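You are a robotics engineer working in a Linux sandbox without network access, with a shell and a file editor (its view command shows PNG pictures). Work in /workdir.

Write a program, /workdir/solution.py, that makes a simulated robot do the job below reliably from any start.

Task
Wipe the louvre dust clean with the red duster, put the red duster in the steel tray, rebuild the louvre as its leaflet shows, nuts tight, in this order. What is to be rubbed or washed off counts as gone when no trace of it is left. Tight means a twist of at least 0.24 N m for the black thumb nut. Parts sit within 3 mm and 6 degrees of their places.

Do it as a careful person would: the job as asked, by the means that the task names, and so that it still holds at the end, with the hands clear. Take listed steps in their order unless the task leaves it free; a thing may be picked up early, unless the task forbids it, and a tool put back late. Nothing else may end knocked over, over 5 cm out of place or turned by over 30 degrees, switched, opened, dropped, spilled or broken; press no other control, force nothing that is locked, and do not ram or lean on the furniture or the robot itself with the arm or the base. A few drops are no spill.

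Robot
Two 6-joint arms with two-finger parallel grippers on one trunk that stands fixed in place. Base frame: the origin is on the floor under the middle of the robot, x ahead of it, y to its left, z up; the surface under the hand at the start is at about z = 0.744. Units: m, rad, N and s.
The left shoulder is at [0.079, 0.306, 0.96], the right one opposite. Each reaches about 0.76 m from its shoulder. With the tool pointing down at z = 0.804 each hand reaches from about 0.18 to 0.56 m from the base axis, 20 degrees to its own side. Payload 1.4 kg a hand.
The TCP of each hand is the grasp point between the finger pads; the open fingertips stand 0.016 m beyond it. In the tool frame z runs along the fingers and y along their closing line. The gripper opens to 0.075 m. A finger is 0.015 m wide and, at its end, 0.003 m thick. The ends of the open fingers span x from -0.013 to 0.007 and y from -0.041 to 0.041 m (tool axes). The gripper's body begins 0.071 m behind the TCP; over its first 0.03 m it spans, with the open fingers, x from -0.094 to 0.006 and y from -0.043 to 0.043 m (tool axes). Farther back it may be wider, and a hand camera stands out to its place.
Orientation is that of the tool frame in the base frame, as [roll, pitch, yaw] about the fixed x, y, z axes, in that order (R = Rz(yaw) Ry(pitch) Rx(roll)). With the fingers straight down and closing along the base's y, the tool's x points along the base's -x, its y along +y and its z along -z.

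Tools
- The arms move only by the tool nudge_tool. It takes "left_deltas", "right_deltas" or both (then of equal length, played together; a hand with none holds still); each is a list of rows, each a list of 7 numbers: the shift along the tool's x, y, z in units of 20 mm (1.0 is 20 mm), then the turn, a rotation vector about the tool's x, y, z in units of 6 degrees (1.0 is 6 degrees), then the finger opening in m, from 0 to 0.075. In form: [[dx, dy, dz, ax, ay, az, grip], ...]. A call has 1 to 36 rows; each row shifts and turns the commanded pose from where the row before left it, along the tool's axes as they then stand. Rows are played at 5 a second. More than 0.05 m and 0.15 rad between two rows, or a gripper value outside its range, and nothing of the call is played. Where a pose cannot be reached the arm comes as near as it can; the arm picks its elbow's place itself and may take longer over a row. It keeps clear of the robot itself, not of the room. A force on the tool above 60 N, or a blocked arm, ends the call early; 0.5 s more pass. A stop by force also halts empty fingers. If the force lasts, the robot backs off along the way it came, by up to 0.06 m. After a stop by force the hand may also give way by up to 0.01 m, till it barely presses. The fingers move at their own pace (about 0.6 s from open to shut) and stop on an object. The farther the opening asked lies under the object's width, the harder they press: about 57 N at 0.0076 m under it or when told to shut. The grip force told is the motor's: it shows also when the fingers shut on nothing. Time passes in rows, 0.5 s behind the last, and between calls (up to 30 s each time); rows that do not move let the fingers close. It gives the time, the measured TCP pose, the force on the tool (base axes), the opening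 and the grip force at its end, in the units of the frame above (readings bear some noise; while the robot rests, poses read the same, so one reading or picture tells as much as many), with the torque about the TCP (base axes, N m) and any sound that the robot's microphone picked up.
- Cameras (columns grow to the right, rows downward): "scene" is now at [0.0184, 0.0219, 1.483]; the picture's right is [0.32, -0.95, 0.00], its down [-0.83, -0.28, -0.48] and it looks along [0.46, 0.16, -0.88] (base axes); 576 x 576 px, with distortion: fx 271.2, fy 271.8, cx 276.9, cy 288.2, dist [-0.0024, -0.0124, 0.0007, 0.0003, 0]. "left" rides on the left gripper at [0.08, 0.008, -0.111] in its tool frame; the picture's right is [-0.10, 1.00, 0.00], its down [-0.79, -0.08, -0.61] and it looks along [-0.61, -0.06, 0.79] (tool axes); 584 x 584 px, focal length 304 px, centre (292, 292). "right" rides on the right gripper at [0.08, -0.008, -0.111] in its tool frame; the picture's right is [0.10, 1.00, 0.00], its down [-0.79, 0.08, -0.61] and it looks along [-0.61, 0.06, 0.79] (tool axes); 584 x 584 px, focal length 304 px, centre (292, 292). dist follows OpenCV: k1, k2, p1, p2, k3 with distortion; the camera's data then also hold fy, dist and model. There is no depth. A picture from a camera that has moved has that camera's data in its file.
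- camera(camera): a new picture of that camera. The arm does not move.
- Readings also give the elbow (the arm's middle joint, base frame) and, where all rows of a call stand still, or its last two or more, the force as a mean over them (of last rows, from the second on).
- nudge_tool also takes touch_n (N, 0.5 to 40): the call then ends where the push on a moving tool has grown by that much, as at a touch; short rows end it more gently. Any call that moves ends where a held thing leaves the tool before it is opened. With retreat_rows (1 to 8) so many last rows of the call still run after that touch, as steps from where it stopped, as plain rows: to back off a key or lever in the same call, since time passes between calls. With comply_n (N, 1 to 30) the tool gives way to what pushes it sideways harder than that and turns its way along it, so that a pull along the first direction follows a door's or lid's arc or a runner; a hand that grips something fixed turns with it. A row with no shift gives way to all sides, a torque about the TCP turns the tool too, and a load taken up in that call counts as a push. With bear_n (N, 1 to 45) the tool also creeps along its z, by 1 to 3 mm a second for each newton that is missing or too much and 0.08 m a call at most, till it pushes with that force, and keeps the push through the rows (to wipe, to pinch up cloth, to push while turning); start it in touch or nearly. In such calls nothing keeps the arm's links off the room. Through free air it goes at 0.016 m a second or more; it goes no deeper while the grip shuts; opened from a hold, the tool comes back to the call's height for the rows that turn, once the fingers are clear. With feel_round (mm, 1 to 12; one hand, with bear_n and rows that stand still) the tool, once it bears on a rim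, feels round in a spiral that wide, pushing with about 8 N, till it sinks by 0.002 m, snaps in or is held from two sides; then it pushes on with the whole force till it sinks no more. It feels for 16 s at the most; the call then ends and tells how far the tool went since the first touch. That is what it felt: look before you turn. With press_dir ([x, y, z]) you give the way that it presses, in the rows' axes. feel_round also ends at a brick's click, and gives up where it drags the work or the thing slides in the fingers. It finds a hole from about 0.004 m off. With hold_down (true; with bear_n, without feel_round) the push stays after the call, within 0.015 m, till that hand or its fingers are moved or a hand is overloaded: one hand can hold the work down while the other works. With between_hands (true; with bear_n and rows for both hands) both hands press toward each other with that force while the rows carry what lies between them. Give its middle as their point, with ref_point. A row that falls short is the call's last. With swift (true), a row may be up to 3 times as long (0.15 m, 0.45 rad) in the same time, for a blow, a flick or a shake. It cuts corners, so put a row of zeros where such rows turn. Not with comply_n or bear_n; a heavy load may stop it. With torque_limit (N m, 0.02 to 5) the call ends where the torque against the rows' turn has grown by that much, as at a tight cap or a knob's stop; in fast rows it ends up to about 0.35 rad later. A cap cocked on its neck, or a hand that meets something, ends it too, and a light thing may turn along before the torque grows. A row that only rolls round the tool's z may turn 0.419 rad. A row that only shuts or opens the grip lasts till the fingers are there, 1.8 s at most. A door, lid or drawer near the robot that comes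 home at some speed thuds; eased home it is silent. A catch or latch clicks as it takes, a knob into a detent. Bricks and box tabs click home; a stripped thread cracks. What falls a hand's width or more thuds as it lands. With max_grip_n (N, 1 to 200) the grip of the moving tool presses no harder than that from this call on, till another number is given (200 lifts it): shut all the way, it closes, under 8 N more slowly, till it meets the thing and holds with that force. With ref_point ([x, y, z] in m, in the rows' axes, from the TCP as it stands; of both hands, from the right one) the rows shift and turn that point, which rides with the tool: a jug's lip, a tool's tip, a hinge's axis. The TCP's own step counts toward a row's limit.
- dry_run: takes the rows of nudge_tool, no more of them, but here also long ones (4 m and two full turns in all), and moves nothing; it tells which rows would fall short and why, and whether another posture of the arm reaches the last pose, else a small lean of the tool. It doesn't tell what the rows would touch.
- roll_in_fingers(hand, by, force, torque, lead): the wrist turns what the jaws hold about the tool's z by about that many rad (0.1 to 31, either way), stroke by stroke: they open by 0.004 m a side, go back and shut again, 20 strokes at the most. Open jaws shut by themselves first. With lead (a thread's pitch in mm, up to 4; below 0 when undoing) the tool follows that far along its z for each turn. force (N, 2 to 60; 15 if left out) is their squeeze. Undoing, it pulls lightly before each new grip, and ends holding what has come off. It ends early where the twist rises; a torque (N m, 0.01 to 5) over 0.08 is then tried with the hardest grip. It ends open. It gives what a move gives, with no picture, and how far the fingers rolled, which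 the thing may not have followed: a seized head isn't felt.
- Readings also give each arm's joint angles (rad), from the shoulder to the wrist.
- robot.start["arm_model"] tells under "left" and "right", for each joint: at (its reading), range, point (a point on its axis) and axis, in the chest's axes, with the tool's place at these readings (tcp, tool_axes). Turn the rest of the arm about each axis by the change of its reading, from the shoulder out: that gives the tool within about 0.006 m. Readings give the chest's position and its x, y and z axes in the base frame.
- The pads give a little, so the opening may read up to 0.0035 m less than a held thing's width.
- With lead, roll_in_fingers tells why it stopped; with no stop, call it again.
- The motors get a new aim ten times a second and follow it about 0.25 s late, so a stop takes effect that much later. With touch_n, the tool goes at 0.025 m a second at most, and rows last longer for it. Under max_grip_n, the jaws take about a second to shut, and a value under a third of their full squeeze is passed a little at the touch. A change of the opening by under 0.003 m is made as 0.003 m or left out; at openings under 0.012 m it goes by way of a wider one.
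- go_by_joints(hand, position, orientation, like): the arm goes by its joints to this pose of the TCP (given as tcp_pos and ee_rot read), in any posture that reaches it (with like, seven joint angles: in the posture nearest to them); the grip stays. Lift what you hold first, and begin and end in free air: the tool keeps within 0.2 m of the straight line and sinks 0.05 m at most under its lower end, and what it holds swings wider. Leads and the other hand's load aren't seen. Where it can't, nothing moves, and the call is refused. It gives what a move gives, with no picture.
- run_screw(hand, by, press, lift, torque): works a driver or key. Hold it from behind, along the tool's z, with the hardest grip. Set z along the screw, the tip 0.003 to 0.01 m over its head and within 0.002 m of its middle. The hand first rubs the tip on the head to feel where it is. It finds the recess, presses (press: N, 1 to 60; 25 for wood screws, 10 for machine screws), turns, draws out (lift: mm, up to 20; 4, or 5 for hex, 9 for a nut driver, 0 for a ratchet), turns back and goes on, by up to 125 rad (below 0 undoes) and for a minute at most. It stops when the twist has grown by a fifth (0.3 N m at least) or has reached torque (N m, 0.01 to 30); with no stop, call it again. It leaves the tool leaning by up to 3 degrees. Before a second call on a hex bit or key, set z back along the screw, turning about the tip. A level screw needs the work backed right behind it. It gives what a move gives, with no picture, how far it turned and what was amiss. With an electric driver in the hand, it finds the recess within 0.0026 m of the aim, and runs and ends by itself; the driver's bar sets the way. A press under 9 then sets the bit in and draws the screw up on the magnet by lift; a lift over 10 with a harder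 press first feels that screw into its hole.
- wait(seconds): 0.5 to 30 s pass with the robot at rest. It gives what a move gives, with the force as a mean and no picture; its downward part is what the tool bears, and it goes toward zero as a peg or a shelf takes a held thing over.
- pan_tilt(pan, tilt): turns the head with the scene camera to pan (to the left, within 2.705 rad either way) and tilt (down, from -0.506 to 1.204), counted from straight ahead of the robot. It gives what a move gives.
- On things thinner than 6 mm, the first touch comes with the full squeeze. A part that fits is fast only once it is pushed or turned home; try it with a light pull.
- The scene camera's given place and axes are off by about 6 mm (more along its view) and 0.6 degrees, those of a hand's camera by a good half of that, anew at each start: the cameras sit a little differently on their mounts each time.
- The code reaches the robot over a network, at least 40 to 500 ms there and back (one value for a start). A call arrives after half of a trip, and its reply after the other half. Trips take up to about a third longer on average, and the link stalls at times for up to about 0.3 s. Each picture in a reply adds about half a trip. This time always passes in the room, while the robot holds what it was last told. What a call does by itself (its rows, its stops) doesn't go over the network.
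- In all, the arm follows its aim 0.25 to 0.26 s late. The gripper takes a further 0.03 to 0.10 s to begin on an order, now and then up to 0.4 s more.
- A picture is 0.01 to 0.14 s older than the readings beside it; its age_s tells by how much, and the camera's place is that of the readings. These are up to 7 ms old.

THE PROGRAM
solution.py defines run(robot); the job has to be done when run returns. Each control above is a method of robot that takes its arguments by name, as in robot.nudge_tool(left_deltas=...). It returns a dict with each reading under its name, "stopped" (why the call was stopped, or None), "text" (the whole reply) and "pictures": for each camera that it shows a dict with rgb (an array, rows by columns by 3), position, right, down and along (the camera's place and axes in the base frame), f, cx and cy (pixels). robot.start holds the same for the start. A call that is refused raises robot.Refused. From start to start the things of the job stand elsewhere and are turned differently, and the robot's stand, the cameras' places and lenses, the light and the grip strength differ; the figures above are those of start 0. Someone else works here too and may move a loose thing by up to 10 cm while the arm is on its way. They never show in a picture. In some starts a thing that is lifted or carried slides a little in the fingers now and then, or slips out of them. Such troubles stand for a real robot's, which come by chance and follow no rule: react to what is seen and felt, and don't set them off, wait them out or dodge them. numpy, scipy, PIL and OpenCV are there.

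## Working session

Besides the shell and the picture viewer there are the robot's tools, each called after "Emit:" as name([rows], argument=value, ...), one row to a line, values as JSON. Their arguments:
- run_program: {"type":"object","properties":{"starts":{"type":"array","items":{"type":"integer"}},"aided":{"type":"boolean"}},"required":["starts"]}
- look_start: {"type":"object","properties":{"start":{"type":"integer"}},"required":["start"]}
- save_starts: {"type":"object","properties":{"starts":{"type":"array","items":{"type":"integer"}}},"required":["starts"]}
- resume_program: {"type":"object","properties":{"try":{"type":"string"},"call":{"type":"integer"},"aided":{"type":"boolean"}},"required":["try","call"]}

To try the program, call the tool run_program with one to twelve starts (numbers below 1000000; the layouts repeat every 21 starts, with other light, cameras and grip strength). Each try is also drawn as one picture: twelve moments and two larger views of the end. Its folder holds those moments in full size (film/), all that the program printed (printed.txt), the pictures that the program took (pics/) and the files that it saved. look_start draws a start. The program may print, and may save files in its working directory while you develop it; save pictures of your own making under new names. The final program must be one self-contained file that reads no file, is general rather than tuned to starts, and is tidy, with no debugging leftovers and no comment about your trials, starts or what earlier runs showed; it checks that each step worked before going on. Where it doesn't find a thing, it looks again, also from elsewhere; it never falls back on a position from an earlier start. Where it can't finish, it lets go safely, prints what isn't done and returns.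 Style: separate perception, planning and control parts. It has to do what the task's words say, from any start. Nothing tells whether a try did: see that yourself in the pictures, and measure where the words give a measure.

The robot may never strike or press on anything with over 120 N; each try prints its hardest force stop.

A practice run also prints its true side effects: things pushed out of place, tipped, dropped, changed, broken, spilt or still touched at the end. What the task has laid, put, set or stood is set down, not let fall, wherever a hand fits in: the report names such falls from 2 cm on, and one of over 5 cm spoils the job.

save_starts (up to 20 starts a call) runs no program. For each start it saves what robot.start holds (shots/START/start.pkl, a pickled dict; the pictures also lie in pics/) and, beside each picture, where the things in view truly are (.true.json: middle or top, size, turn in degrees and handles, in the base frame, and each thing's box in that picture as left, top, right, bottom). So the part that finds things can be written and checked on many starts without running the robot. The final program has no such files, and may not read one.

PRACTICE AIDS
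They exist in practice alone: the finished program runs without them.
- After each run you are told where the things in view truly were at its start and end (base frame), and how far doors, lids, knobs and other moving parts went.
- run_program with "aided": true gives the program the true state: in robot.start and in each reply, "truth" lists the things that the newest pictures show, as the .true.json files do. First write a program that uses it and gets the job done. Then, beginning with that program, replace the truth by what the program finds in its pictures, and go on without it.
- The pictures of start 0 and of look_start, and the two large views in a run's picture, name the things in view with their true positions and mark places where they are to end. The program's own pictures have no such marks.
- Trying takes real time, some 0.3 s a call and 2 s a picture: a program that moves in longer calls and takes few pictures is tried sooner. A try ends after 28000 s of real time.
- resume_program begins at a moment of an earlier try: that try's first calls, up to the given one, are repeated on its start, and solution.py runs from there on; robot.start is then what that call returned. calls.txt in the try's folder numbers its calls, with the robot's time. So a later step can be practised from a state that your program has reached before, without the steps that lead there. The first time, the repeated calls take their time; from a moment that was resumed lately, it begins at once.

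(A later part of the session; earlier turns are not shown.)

```bash
cd /workdir && ./lg 043_start151 469 764 | grep -vE 'stock|fingers' | cut -c1-260; ls runs/043_start151 | head -50 | tr '\n' ' '
```

```text
469  seen [0.2 0]
469 sits True ['true' ([-85.6 3.1 2.0] 0)]
469 == fitting and tightening nut 1 t 753.9 real 1305
474 grasp left 20.57 [-112 180.4 -16.5] yaw -45.0 tilt 30.0 roll 0.0 -> [81.8 150 24.9] yaw -15.0 tilt 30.0 roll 0.0 |[-1 0.2 -1.2] 1.6
480  SLID nut [2 -4 0] tilt 0 h 71
483 held True fit 28/28/44 [0 0.5 0 0.9 0 -0.7] ['true' ([87.1 147 32.0] 1)] mine [85.6 145.9 33.6 -15.1]
487  poise [0.2 0.3 0.2 0.5] |[-0.4 -0.3 8.3] 6.2 |[5.2 -1.3 9.2] 2.0 |[0.7 -0.6 1.9] 1.4 |[-0.4 -1 5] 2.4
493 in True nut [-0.8 -2 6] pecks 3
501  seen [-0.2 0.3]
501 sits True ['true' ([89.7 149.5 18.0] 0)] |[0.2 1.4 -0.9] 2.1
513 STOPPED nudge_tool stopped in row 16 (left hand): the held thing left the tool; the commanded pose is now the measured one {'swift': True 'max_grip_n': 20}
517 driven True left 90 0 tilt 35.0 roll 0.0 5 1 4 9 3 S -11 T61
523  seen [0.4 -0.5]
523 sits True ['true' ([89.7 149.5 16.0] 0)]
523 == fitting and tightening nut 2 t 855.0 real 1412
526 grasp left 0.45 [128.7 229 -18.7] yaw -15.0 tilt 35.0 roll 0.0 -> [73.5 221.7 -17.5] yaw -15.0 tilt 35.0 roll 0.0 |[-2.1 0.8 1.4] 4.3
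535 held True fit 25/33/44 [0 0 0 1.4 -0.3 0.4] ['true' ([89.7 149.5 16.0] 0)] mine [79.4 220.8 -7.5 -14.9] |[-0.6 1.9 1.1] 2.2
547 grasp left 0.18 [75.1 223.8 -18.4] yaw -15.0 tilt 20.0 roll 0.0 -> [-133.2 60 -16.9] yaw -0.0 tilt 20.0 roll 0.0 |[-2.6 1.4 0.4] 4.6
557 held True fit 27/27/44 [0 0 0 -0.4 -0.2 -0] ['true' ([89.7 149.5 16.0] 0)] mine [-129.6 61.2 -6.4 0.4] |[-0.3 0.4 1.2] 2.3
565 grasp right 0.55 [-133.9 61.4 -18.1] yaw -0.0 tilt 20.0 roll 0.0 -> [83.4 -149.6 25.1] yaw 15.0 tilt 20.0 roll 0.0 |[-1.2 -0.1 0.6] 5.3
574 held True fit 27/27/44 [0 0.2 0 1.7 0.3 -0.2] ['true' ([89.7 149.5 16.0] 0)] mine [88.7 -144 38.3 15.2]
578  poise [0 0.7 0.1 0.8] |[1.3 0.4 0.6] 1.2 |[0 0.2 3.3] 3.2
580 in True nut [1.5 0.2 4.4] pecks 1
588  seen [-0.1 0.6]
588 sits True ['true' ([89.7 149.5 16.0] 0)] |[0.1 -0.7 0.4] 0.4
611 driven True right 160 0 tilt -0.0 roll 0.0 3 6 6 10 7 8 9 7 9 14 8 12 9 31 -34 T51
617  seen [0.1 0.5]
617 sits True ['true' ([89.7 149.5 16.0] 0)]
617 == fitting and tightening nut 3 t 1080.9 real 1629
621 drag left [195.6 170.2 -17] yaw 61.1 tilt 0.0 roll -48.0 [-30.65 16.9 -0] |[2 0.2 3.8] 0.5 |[2.3 1.3 2.9] -1.7
628 grasp left 2.0 [153.3 194.9 -18.9] yaw -30.0 tilt 40.0 roll 0.0 -> [-94 152.2 24.1] yaw -30.0 tilt 40.0 roll 0.0 |[-2.8 0.7 -0.4] 2.7
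637 held True fit 31/33/44 [0 0.1 0 0.4 -0.1 0.1] ['true' ([89.7 149.5 16.0] 0)] mine [-87.1 150 35.4 -29.6]
641  poise [0 0.1 -0.3 0.2] |[1.5 0 2.3] 1.0 |[0 0 5.1] 3.5
643 in True nut [1.6 0.8 6.1] pecks 1
651  seen [-0.3 0.7]
651 sits True ['true' ([89.7 149.5 16.0] 0)] |[-0.1 -0.8 -0.3] 1.1
675 driven True left 160 0 tilt -0.0 roll 0.0 5 3 3 6 6 6 2 2 8 3 6 6 6 39 -33 T68
681  seen [-0.1 0.2]
681 sits True ['true' ([89.7 149.5 16.0] 0)]
681 == fitting and tightening nut 4 t 1263.0 real 1797
681 ROUTE GAP 0.7
684 drag left [150.4 581.6 -18.5] yaw 2.2 tilt 31.7 roll 31.7 [-28.32 -20.56 -0] |[1.1 -0.2 3.9] 1.8 |[3.9 0.3 5.3] 0.1
688 ROUTE GAP 2.1
691 grasp left 0.65 [111.1 555.9 -18.8] yaw 0.0 tilt 40.0 roll 0.0 -> [-135.5 63.7 -17.9] yaw -30.0 tilt 40.0 roll 0.0 |[-2.1 -1.3 0.8] 3.2
696  MOVED nut [119 546] by [3 2 -0] 1
698  SLID nut [-8 4 4] tilt 1 h 30
701 held True fit 31/31/44 [0 -0.2 0 4 -0.2 1.3] ['true' ([-126.8 66.6 -6.0] 0)] mine [-125.6 60.8 -5.3 -29.6] |[1.1 -1.1 1.8] 1.5
709 grasp right 0.64 [-132.8 61 -18.6] yaw 0.0 tilt 25.0 roll 0.0 -> [-91.9 -151.1 25] yaw 30.0 tilt 25.0 roll 0.0 |[-1.4 0.7 0.9] 4.2
715  SLID nut [3 0 2] tilt 1 h 68
718 held True fit 32/32/44 [0 -0.1 0 0.6 0.4 0.2] ['true' ([-91.9 -143.6 37.0] 0)] mine [-89.5 -145.9 36.8 30.4]
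723  poise [0.1 -0.1 0 0.9] |[1.1 1.1 0.5] 2.3 |[0 0.4 3] 7.7
725 in True nut [1.9 0.8 4.1] pecks 1
733  seen [-0.3 0.6]
733 sits True ['true' ([-88.6 -145 18.0] 0)] |[0.2 -0.3 -0.5] 1.2
757 driven True right 160 0 tilt -0.0 roll 0.0 -2 1 1 5 5 6 4 7 3 6 3 8 7 14 34 -17 T65
763  seen [0 0.3]
763 sits True ['true' ([-88.6 -145 12.0] 0)]
763 == finish t 1473.7 real 1989
764 END t 1477.9 real 1992 left 0
calls.txt data.pkl film film.png log.txt pics printed.txt solution.py state0.pkl state106.pkl state134.pkl state164.pkl state194.pkl state230.pkl state258.pkl state283.pkl state307.pkl state337.pkl state374.pkl state38.pkl state437.pkl state469.pkl state523.pkl state617.pkl state63.pkl state681.pkl state72.pkl state763.pkl state78.pkl 
```

View /workdir/runs/043_start151/film.png

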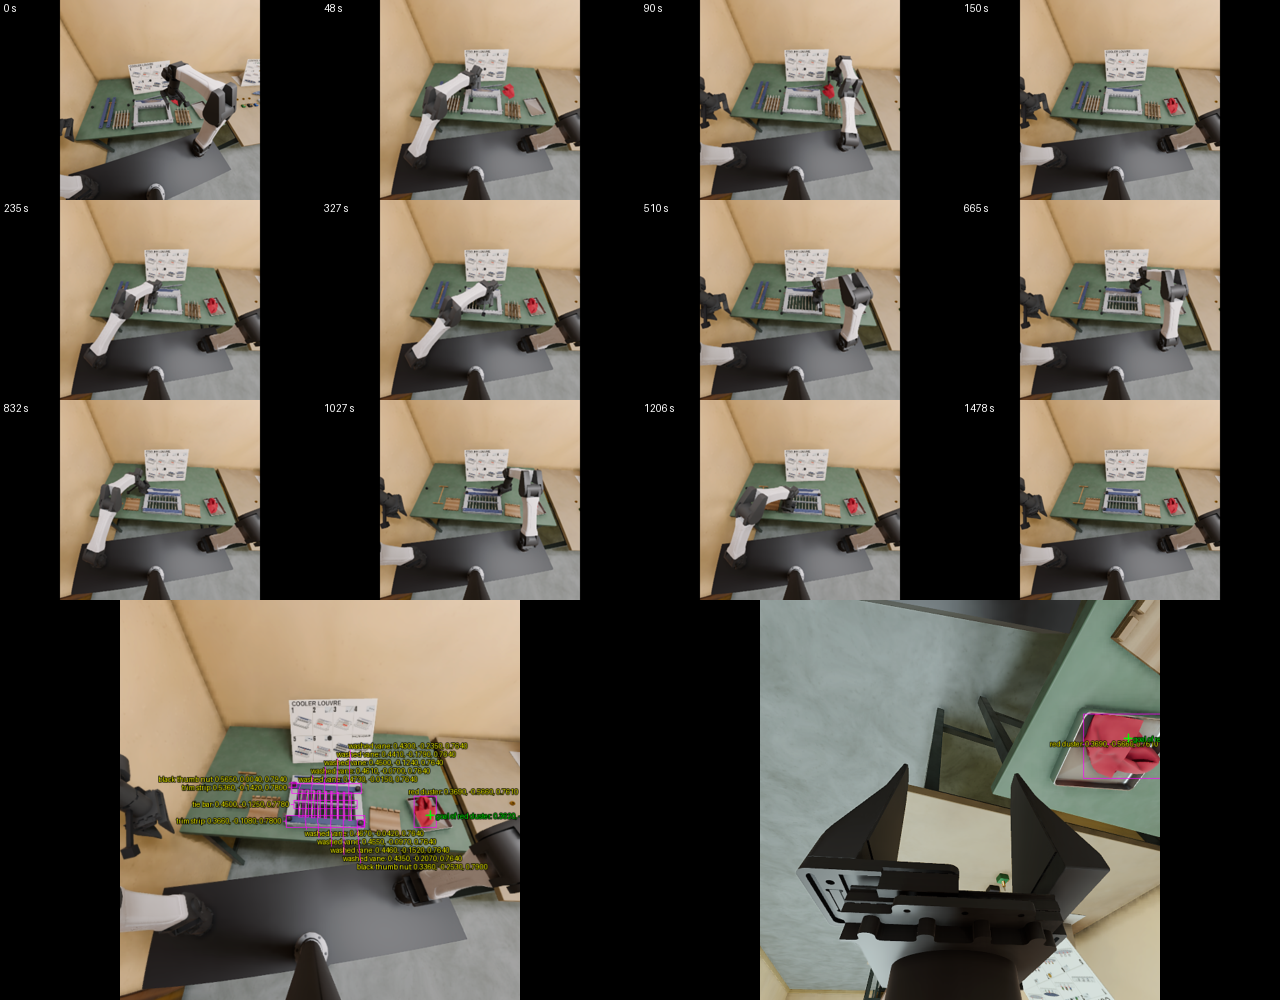

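```bash
cd /workdir && cat > dev/t59.py <<'E'
import glob,re,sys
import numpy as np
R=[]
for f in sorted(glob.glob('/workdir/runs/0[2-9]*/log.txt')):
    L=open(f).read().split('\n')
    for i,l in enumerate(L):
        m=re.search(r'driven (\w+) (\w+) (\d+) .*tilt (\S+) roll \S+ (.*)',l)
        if m:
            w=m[5].split();n=len(w)-2*sum(x[0]=='T' for x in w)
            nxt=[x for x in L[i+1:i+14] if 'seen' in x or 'sits' in x][:2]
            R.append((round(n*int(m[3])/360,1),f.split('/')[3],m[1],m[3],m[4],m[5],re.sub(r'\[\d+\]| +',' ',' '.join(nxt))))
print(len(R),np.percentile([r[0] for r in R],[0,2,5,25,50,75,95,100]))
for r in sorted(R)[:10]: print(*r)
print()
for r in R:
    if abs(float(r[4]))>=25: print(*r)
E
python dev/t59.py | cut -c1-250; sed -n '505,520p' runs/043_start151/calls.txt | cut -c1-400
```

```text
377 [ 0.3    3.216  6.     6.2    6.2    6.7    8.9   24.9  ]
0.3 031_start49 True 125 -0.0 25 -5 T65   seen False   sits False ['true', ([88.6, 148.5, 12.0], 0)]
0.3 031_start49 True 125 -0.0 27 -4 T62   seen False   sits False ['true', ([88.6, 148.5, 12.0], 0)]
0.3 031_start49 True 125 -0.0 27 -7 T63   seen False   sits False ['true', ([88.6, 148.5, 12.0], 0)]
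0.3 031_start49 True 125 -0.0 28 -11 T57   seen False   sits False ['true', ([88.6, 148.5, 12.0], 0)]
0.7 031_start49 True 125 -0.0 7 S -8 T62   seen False   sits False ['true', ([88.6, 148.5, 12.0], 0)]
1.5 043_start151 True 90 35.0 5 1 4 9 3 S -11 T61   seen [ 0.4 -0.5]   sits True ['true', ([89.7, 149.5, 16.0], 0)]
2.2 020_start8 True 160 10.0 [0.13, 0.17, 0.19, -0.04, ('T', True, 0.5)]   seen [-0.3 -0.1]   seen [0.3 1.2]
2.8 031_start46 True 90 35.0 6 5 8 6 6 S 1 T3 8 5 7 7 S 6 T77   seen [-0.2 3.5]   sits True ['true', ([88.0, 149.0, 15.0], 0)]
3.6 020_start2 True 160 -0.0 [0.16, 0.16, 0.13, 0.15, 0.14, 0.18, -0.01, ('T', True, 0.57)]   seen [0.2 0.3]   seen [ 0. -0.5]
5.8 022_start28 True 160 5.0 29 -1 T12 11 35 2 T12 38 -3 T2 39 -10 T6 48 -2 T22 13 24 2 T35 14 4 33 -3 T1 26 -6 T17 20 -6 T60   seen [ 0.2 -0.6]   sits True ['true', ([87.8, -147.4, 12.0], 0)]

7.0 020_start4 True 90 35.0 [0.08, 0.07, 0.07, 0.05, 0.08, 0.06, 0.09, -0.01, 0.08, 0.06, 0.06, 0.05, 0.08, 0.11, 0.08, 0.07, 0.13, 0.06, 0.08, 0.05, 0.07, 0.09, 0.08, 0.3, -0.06, 0.2, -0.04, ('T', True, 0.47)]   seen [0.6 0.5]   seen [0.4 0.2]
6.2 022_start25 True 90 35.0 9 9 9 9 7 9 8 4 9 7 2 12 9 6 9 9 3 6 6 5 7 11 10 8 43 -14 T46   seen [0.2 0.5]   sits True ['true', ([88.9, 149.3, 12.0], 0)]
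2.8 031_start46 True 90 35.0 6 5 8 6 6 S 1 T3 8 5 7 7 S 6 T77   seen [-0.2 3.5]   sits True ['true', ([88.0, 149.0, 15.0], 0)]
6.7 031_start54 True 100 35.0 9 11 10 10 13 S 2 T4 7 5 4 11 9 5 10 13 10 7 10 7 5 8 3 9 9 24 -6 T47   seen [0.7 0.1]   sits True ['true', ([88.3, -148.1, 11.0], 0)]
6.2 032_start109 True 90 35.0 10 3 5 -1 5 10 -5 2 6 S -3 T6 6 2 5 13 7 6 8 7 8 2 9 6 7 -2 24 -36 T71   seen [0.4 0.3]   sits True ['true', ([88.9, 149.3, 12.0], 0)]
6.7 033_start117 True 100 35.0 6 7 10 9 1 7 11 5 11 5 1 2 -3 12 6 5 4 8 6 8 4 10 11 25 -15 T64   seen [0.9 0.5]   sits True ['true', ([88.3, -148.1, 11.0], 0)]
6.4 039_start117 True 100 35.0 6 6 7 5 8 1 11 7 11 5 6 10 7 7 9 6 10 4 7 3 S -4 T9 8 37 -3 T48   seen [0.9 0.5]   sits True ['true', ([88.3, -148.1, 11.0], 0)]
6.4 039_start138 True 100 35.0 8 7 10 10 5 11 9 1 11 6 7 9 9 4 11 10 7 -3 7 10 10 4 23 -9 T49   seen [0.8 0.3]   sits True ['true', ([86.4, -146.5, 11.0], 0)]
6.1 043_start138 True 100 35.0 6 4 -2 5 7 8 9 2 8 3 10 9 7 7 7 5 6 8 5 2 3 22 -12 T49   seen [0.7 0.3]   sits True ['true', ([86.4, -146.5, 11.0], 0)]
1.5 043_start151 True 90 35.0 5 1 4 9 3 S -11 T61   seen [ 0.4 -0.5]   sits True ['true', ([89.7, 149.5, 16.0], 0)]
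505 806.8 s nudge_tool
506 809.1 s nudge_tool
507 810.5 s nudge_tool
508 814.6 s nudge_tool
509 821.0 s nudge_tool
510 826.3 s nudge_tool
511 831.5 s nudge_tool
512 836.9 s nudge_tool
513 842.8 s nudge_tool
514 845.3 s nudge_tool
515 846.5 s nudge_tool
516 847.6 s nudge_tool
517 849.4 s nudge_tool
518 851.0 s nudge_tool
519 851.8 s go_by_joints
520 851.8 s camera
```

```bash
cd /workdir/dev && cat log.py | head -80; python - <<'E'
import pickle
d=pickle.load(open('/workdir/runs/043_start151/data.pkl','rb'));print(d.keys())
E
```

```text
import pickle as _pk,time as _time,os as _os,traceback as _tb
np.set_printoptions(precision=2,suppress=True,linewidth=200)
SC=np.array([57.3]*3+[1000]*3)
_LOG=open('log.txt','w');_N=[0];_PICS=[];_T0=_time.time();_CELL=[None]
def LOG(*a): print(f'[{_N[0]}]',*a,file=_LOG,flush=True)
def P6(T): return np.r_[place_of(T)*1000,yaw_of(T)/DEG].round(1)
def TL(T):
    R=T[:3,:3];yaw=np.arctan2(-R[0,1],R[1,1]);return f'{(place_of(T)*1000).round(1)} yaw {yaw/DEG:.1f} tilt {np.arcsin(np.clip(-R[2,0],-1,1))/DEG:.1f} roll {np.arcsin(R[2,1])/DEG:.1f}'
class Spy:
    def __init__(s,robot): s.r=robot;s.start=robot.start;s.Refused=robot.Refused;s.truth={};s.t=0;s.last=robot.start;s.note(robot.start)
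    def note(s,r):
        s.t=r.get('t',s.t)
        for t in r.get('truth',[]): s.truth[(t['name'],tuple(np.round(t.get('centre') or t['top'],2)))]=t
    def watch(s,r):
        c=_CELL[0];old=s.__dict__.setdefault('seen',[])
        for t in r.get('truth',[]):
            if not c or t['name'] in('red duster','louvre dust'): continue
            p=apply(c.base,[t.get('centre') or t['top']])[0];same=[o for o in old if o[0]==t['name'] and norm(o[1]-p)<0.013]
            o=min(same,key=lambda o:norm(o[1]-p)) if same else None
            if o is None: old.append([t['name'],p])
            elif norm(o[1]-p)>0.002:
                if p[2]<-0.008 and o[1][2]<-0.008 and not(abs(p[0])<.03 and abs(p[1])<.14 and 'vane' in t['name']): LOG('  MOVED',t['name'].split()[-1],(o[1]*1000).round()[:2],'by',((p-o[1])*1000).round(),t.get('tilt'))
                o[1]=p
    def __getattr__(s,n):
        f=getattr(s.r,n)
        def g(**k):
            try: r=f(**k)
            except Exception as e: LOG('REFUSED',n,e);raise
            _N[0]+=1;s.note(r);s.watch(r);s.last=r
            if r.get('stopped'): LOG('STOPPED',n,r['stopped'],{a:b for a,b in k.items() if 'deltas' not in a})
            for line in r['text'].split('\n'):
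                key=line.split(':')[0]
                if not(key in r and key not in('sound',) or line.startswith(('t:','truth')) or not line.strip()) and n!='camera': LOG('TEXT',line[:300])
            return r
        return g
def wrap_method(cls,name,after):
    f=getattr(cls,name)
    def g(self,*a,**k):
        r=f(self,*a,**k);after(self,r,*a,**k);return r
    setattr(cls,name,g)
def _keep(cell,p,*a,**k):
    name=a[0].name if a and isinstance(a[0],Arm) else 'scene';arm=a[0] if name!='scene' else None
    _PICS.append(dict(n=_N[0],cam=name,camera=p.camera,blind=np.packbits(p.blind>0),shape=p.blind.shape,white=np.median((arm.whites if arm else cell.scene_whites) or [np.ones(3)],0),tool=arm.tool if arm else None,opening=arm.opening if arm else None,things=[(t.part.name,t.place,t.fitted) for t in cell.room.things],fits=[]));p.rec=_PICS[-1];_CELL[0]=cell
    if arm: LOG('pic',name,TL(arm.tool),'frame',getattr(p,'frame',None),'rest',arm.calibration.rest*SC)
wrap_method(Workplace,'picture',_keep);wrap_method(Workplace,'scene_picture',_keep)
def _fit(f,r,picture,shape,*a,**k):
    if shape is FRAME: picture.frame=(f.matched,f.seen)
    elif hasattr(picture,'rec') and hasattr(shape,'name'): picture.rec['fits'].append((shape.name,f.place,f.matched,f.seen))
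wrap_method(Fit,'__init__',_fit)
def dump(robot,**extra):
    c=_CELL[0];_pk.dump(dict(pics=_PICS,truth=list(robot.truth.values()),base=c and c.base,table=c and c.room.table,leaflet=c and [(b.middle,b.half) for b in c.room.leaflet],**extra),open('data.pkl','wb'))
class _Pk(_pk.Pickler):
    def persistent_id(s,o):
        if isinstance(o,Spy): return 'ROBOT'
        if isinstance(o,Grip): return 'GRIPS[%s]'%s.persistent_id(o.part)
        if isinstance(o,(type,Part,Shape)):
            for k,v in globals().items():
                if v is o and (not isinstance(o,type) or o.__module__==Box.__module__): return k
def checkpoint(obj,robot,name=''):
    with open(f'state{_N[0]}.pkl','wb') as f: _Pk(f,2).dump((obj,robot.truth))
    LOG('=== CHECKPOINT',name,'t',robot.t,'real',round(_time.time()-_T0))
def restore(robot):
    if 'RESUME' not in globals(): return None
    class U(_pk.Unpickler):
        def persistent_load(s,k): return robot if k=='ROBOT' else eval(k)
    obj,robot.truth=U(open(f'/workdir/runs/{RESUME[0]}/state{RESUME[1]}.pkl','rb')).load();_N[0]=RESUME[1];return obj
def TRUE(c,name,near):
    r=c.robot
    if not hasattr(c,'Fi'):
        d=[t for t in r.truth.values() if t['name']=='louvre dust']
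        if not d: return ''
        c.Fi=pose([-0.0015,0.001,0])@inv(flat_pose(*d[0]['centre'],-yaw_of(c.base))@pose([-0.135,0,0]))
    ts=sorted([(apply(c.Fi,[t['centre']])[0],t) for t in r.last.get('truth',[]) if name in t['name'] and 'centre' in t],key=lambda x:norm(x[0]-near))[:1]
    return ['true']+[((p*1000).round(1).tolist(),t.get('tilt')) for p,t in ts]
print=lambda *a,_p=print,**k:_p(*a,**k) if k else LOG("PRINT",str(a[0])[:90])
exec(open('/workdir/dev/compat.py').read())
dict_keys(['pics', 'truth', 'base', 'table', 'leaflet', 'kd'])
```

```bash
cd /workdir && cat > dev/x9.py <<'E'
def _after(a,r,*x,**k):
    d=_H.get('drv')
    if d and d.arm is a and 'on' in _H:
        ys=np.linspace(d.turning.last-.8,d.turning.first+.8,200);y=min(ys,key=lambda y:norm(a.miss(d.turning.tools(y))[:3]))
        LOG(' V',_H['on'],round(y/DEG),(a.miss(d.turning.tools(y))*SC).round(1)[[0,1,3,4,5]],round(a.opening*1000,1),round(a.squeeze),a.force.round(),a.moment,'S' if a.stopped else '')
wrap_method(Arm,'play',_after)
before(NutDriver,'stroke',lambda s,*a:_H.update(drv=s,on='s'))
wrap_method(NutDriver,'stroke',lambda s,*a:_H.update(on='t'))
wrap_method(NutDriver,'run_down',lambda s,*a:_H.pop('on'))
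Job.finish=lambda j:None
E
python dev/build.py log.py job.py "RESUME=('043_start151',469)" "STEPS=lambda s:s[:1]" x9.py
```

```text
(no output)
```

Emit:
resume_program(try="043_start151", call=469, aided=true)

```text
start 151: the program ran to its end; ended at 865 s after 59 calls; force stops 0; side effects: none; picture: runs/044_start151/film.png
truly, at the start (base frame, m): red duster middle [0.557, -0.414, 0.752], its own corners [[0.574, -0.343, 0.751], [0.588, -0.407, 0.742], [0.666, -0.46, 0.744], [0.535, -0.357, 0.752]], 34% lying open; louvre dust middle [0.581, -0.15, 0.778], turned -101.0 degrees; steel tray top [0.362, -0.579, 0.745], turned -88.0 degrees; washed vane middle [0.489, 0.201, 0.762], turned -101.0 degrees; washed vane middle [0.484, 0.176, 0.762], turned -101.0 degrees; washed vane middle [0.479, 0.15, 0.762], turned -101.0 degrees; washed vane middle [0.474, 0.125, 0.762], turned -101.0 degrees; washed vane middle [0.469, 0.099, 0.762], turned -101.0 degrees; washed vane middle [0.361, -0.34, 0.762], turned -107.0 degrees; washed vane middle [0.354, -0.365, 0.762], turned -107.0 degrees; washed vane middle [0.346, -0.39, 0.762], turned -107.0 degrees; washed vane middle [0.339, -0.415, 0.762], turned -107.0 degrees; tie bar middle [0.644, -0.225, 0.749], turned -87.0 degrees; trim strip middle [0.61, 0.288, 0.756], turned -11.0 degrees; trim strip middle [0.598, 0.229, 0.756], turned -11.0 degrees; black thumb nut middle [0.379, 0.069, 0.748], turned 94.0 degrees
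truly, at the end (base frame, m): red duster middle [0.369, -0.566, 0.761], its own corners [[0.411, -0.543, 0.746], [0.386, -0.526, 0.746], [0.441, -0.563, 0.747], [0.368, -0.512, 0.773]], 24% lying open; steel tray top [0.362, -0.579, 0.745], turned -88.0 degrees; washed vane middle [0.473, -0.015, 0.764], turned -101.0 degrees; washed vane middle [0.467, -0.042, 0.764], turned -101.0 degrees; washed vane middle [0.461, -0.07, 0.764], turned -101.0 degrees; washed vane middle [0.455, -0.097, 0.764], turned -101.0 degrees; washed vane middle [0.45, -0.124, 0.764], turned -101.0 degrees; washed vane middle [0.446, -0.152, 0.764], turned -101.0 degrees; washed vane middle [0.441, -0.179, 0.764], turned -101.0 degrees; washed vane middle [0.435, -0.207, 0.764], turned -101.0 degrees; washed vane middle [0.43, -0.235, 0.764], turned -101.0 degrees; tie bar middle [0.45, -0.125, 0.778], turned -101.0 degrees; trim strip middle [0.537, -0.14, 0.78], turned -101.0 degrees; trim strip middle [0.366, -0.108, 0.78], turned -101.0 degrees; black thumb nut middle [0.565, 0.004, 0.794], turned -153.0 degrees; black thumb nut middle [0.7, 0.409, 0.748], turned 74.0 degrees
```

```bash
cd /workdir && ./lg 044_start151 469 764 | grep -vE 'stock|fingers' | cut -c1-200
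```

```text
469 == fitting and tightening nut 1 t 754.0 real 800
472 grasp left 20.57 [-111.4 180.2 -16.5] yaw -45.0 tilt 30.0 roll 0.0 -> [81.8 150 24.9] yaw -15.0 tilt 30.0 roll 0.0 |[-1.1 0.6 -1] 0.5
478  SLID nut [3 -5 0] tilt 0 h 71
481 held True fit 28/28/44 [0 0.5 0 0.8 -0.1 -0.7] ['true' ([88.2 146.2 37.0] 0)] mine [86.8 144.7 38.1 -15.2]
483  SLID nut [0 3 -2] tilt 0 h 43
484  poise [0 0.6 0.2 1.1] |[5 -1.6 9.2] 2.0 |[4.3 -1.4 9] 2.6 |[0.9 -0.1 6.6] 2.1 |[6.6 -2.2 9.2] 3.6 |[5.3 -2.4 8.6] 2.4 |[3.5 -1.4 8.5] 3.4 |[-1.4 -0.8 2.1] 2.6 |[-0.2 -0.5 5.2] 4.9
498 in True nut [0 -2.8 6.2] pecks 7
506  seen [-0.2 0.3]
506 sits True ['true' ([89.7 149.5 18.0] 0)] |[-1.6 0.1 0.5] 0.5
512  V s -64 [-0.5 -0.2 0.7 -0.2 0.2] 21.7 20 [1 -1 1] [-0.03 0.24 0.04] 
513  V s -62 [1.7 2.5 -8.6 13.5 -2.6] 10.0 19 [-8 5 0] [0.01 -0.23 0.05] 
514  V s -63 [1.7 2.5 -8.5 12.4 -1.5] 12.0 16 [-11 6 2] [0.04 -0.18 0.07] 
515  V s -63 [1.6 1.9 -7.3 11.7 -1.7] 15.0 15 [-9 6 1] [0.07 -0.08 0.04] 
516  V s -63 [1.5 2.3 -7.9 12.4 -1.3] 12.5 17 [-7 4 0] [0 -0.11 0.06] 
517  V s -62 [1.6 2.3 -8.5 13.4 -2.3] 10.7 19 [-9 4 0] [0.03 -0.11 0] 
518 STOPPED nudge_tool stopped in row 16 (left hand): the held thing left the tool; the commanded pose is now the measured one {'swift': True 'max_grip_n': 20}
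518  V s -63 [2 3.8 -13.7 16.8 -2.4] 0.0 9 [0 0 -0] [0.03 -0.02 -0.02] S
519  V s 0 [0.6 3.1 -13.3 -0.1 -4] 18.0 52 [-5 2 1] [0.02 0.12 -0.07] 
520  V t -4 [0.1 3.1 -13.2 1.6 -3.2] 17.7 52 [2 -5 1] [0.28 0.31 0.48] 
521  V t -4 [0.1 3.1 -14 0 -2.8] 39.8 0 [-1 0 -0] [0.04 0.05 -0.03] 
522  V t -4 [0 3 -13.6 -0.5 33] 39.8 0 [-1 1 -2] [-0.04 -0.06 0] 
522 driven True left 90 0 tilt 35.0 roll 0.0 4 5 7 4 6 0 S -7 T48
528  seen [0.2 -1.3]
528 sits True ['true' ([89.7 149.5 16.0] 0)]
528 == finish t 865.0 real 909
528 END t 865.0 real 909 left 0
```

```bash
cd /workdir && sed -n '/^class Hand/,/^class /p' src/*.py | head -50; sed -n '/^def seated_place/,/^def [a-r]/p' src/*.py | head -60; grep -n "^NUT" -A3 src/20*
```

```text
class Hand:
    """The gripper in its tool axes. A finger's y counts from its inner face."""

    FINGER_EDGE = np.array([(-44.5, 1.8, -28.5), (-11.7, -0.1, 8.7), (-1.2, 0.3, 18), (6, 0.5, 15.1),
                            (5.75, 2.7, 15.9), (5.7, 7.55, -10.9), (5.7, 21.3, -43.5)]) * MM
    FINGER_BLOCKS = [np.array([(-12, 0, 9), (-1.2, 0, 18), (6, 0, 16), (6, 3, 16), (-1.2, 3, 18), (-12, 3, 9),
                               (6, 0, -11), (6, 7.6, -11), (-29, 0, -11), (-29, 6, -11)]) * MM,
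                     np.array([(6, 0, -11), (6, 7.6, -11), (-29, 0, -11), (-29, 6, -11), (6, 0, -53), (6, 25.5, -53),
                               (-70, 0, -53), (-70, 25.5, -53), (6, 0, -71), (6, 10, -71), (-80, 10, -71)]) * MM]
    BODY = Box.between(-0.094, 0.006, -0.052, 0.052, -0.101, -0.071)
    MOTOR = Box.between(-0.079, -0.009, -0.035, 0.035, -0.20, -0.101)
    CAMERA = Box(pose([0.08, 0, -0.111], rot_about(1, -37.7 * DEG)), (0.044, 0.044, 0.026))
    TIP = 18 * MM
    OPEN = 0.075

    @classmethod
    def fingers(cls, points, opening):
        return [(points + [0, opening / 2, 0]) * [1, side, 1] for side in (-1, 1)]

    @classmethod
    def finger_shape(cls, opening):
        first, second = cls.fingers(cls.FINGER_EDGE, opening)
        edges = list(zip(first[:-1], first[1:])) + list(zip(second[1:], second[:-1]))
        return Shape(["dark"], edges, 2.5 * MM)

    @classmethod
    def blocks_in_view(cls, opening):
        fingers = [points for block in cls.FINGER_BLOCKS for points in cls.fingers(block, opening)]
        slider = Box.between(-0.06, 0.006, -opening / 2 - 0.026, opening / 2 + 0.026, -0.066, -0.055)
        neck = Box.between(-0.079, -0.009, -0.035, 0.035, -0.15, -0.101)
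        return fingers + [box.corners() for box in (slider, cls.BODY, neck)]

    @classmethod
    def skin(cls, opening):
        """Points on the hand's edges, dense at the fingertips."""
        tip, root = cls.FINGER_BLOCKS
        lines = [(tip[a], tip[b]) for a, b in ((0, 8), (5, 9), (2, 6), (3, 7))]
        finger = np.vstack([tip, along_edges(lines, 5 * MM)[0], root[4:],
                            along_edges([(root[a], root[a + 4]) for a in range(4)], 12 * MM)[0]])
        boxes = [apply(box.middle, np.array(list(itertools.product((-1, 0, 1), (-1, 0, 1), (-1, 1)))) * box.half)
                 for box in (cls.BODY, cls.MOTOR, cls.CAMERA)]
        return np.vstack(cls.fingers(finger, opening)), np.vstack(boxes)


# ======================================================================================================
# Perception: pictures, and shapes fitted to them
# ======================================================================================================


class Picture:
def seated_place(pictures, part, goal, misfits, tones, screens):
    """Where a part is seen that should be in its seat, or None. Either end may have missed by one of the misfits."""
    results = []
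    for near, far in itertools.product(np.vstack([np.zeros(3), *misfits]), repeat=2):
        if min(near[2], far[2]) > 0.015:
            continue
        _, yaw, pitch = (far - near) / part.size[0]
        missed = near.any() or far.any()
        place = goal @ pose((near + far) / 2, rot_about(2, yaw) @ rot_about(1, -pitch))
        doubt = spread((0.5, min(0.003 / part.size[0] / DEG, 1), 0.25 + 0.5 * missed), (0.7 + 2 * missed, 0.5 + missed, 2))
        place, share = fit_to_views(pictures, part, place, doubt, screens=FRAME_CORE + screens, tones=tones)
        results.append((share - 0.06 * missed, place))
    share, place = max(results, key=lambda result: result[0])
    coloured = part is not STRIP or any((picture.share_of("blue", apply(place, part.top())) or 0) > 0.2 for picture in pictures)
    return place if share > 0.3 and coloured else None


def held_place(picture, part, place, pads, tones):
174:NUT = Nut("thumb nut", ["dark", "not green"], (23.2, 23.2, 13))
175-TRAY = Part("tray", [], (170, 140, 22))
176-DUSTER = Part("duster", [], (130, 130, 35))
177-
```

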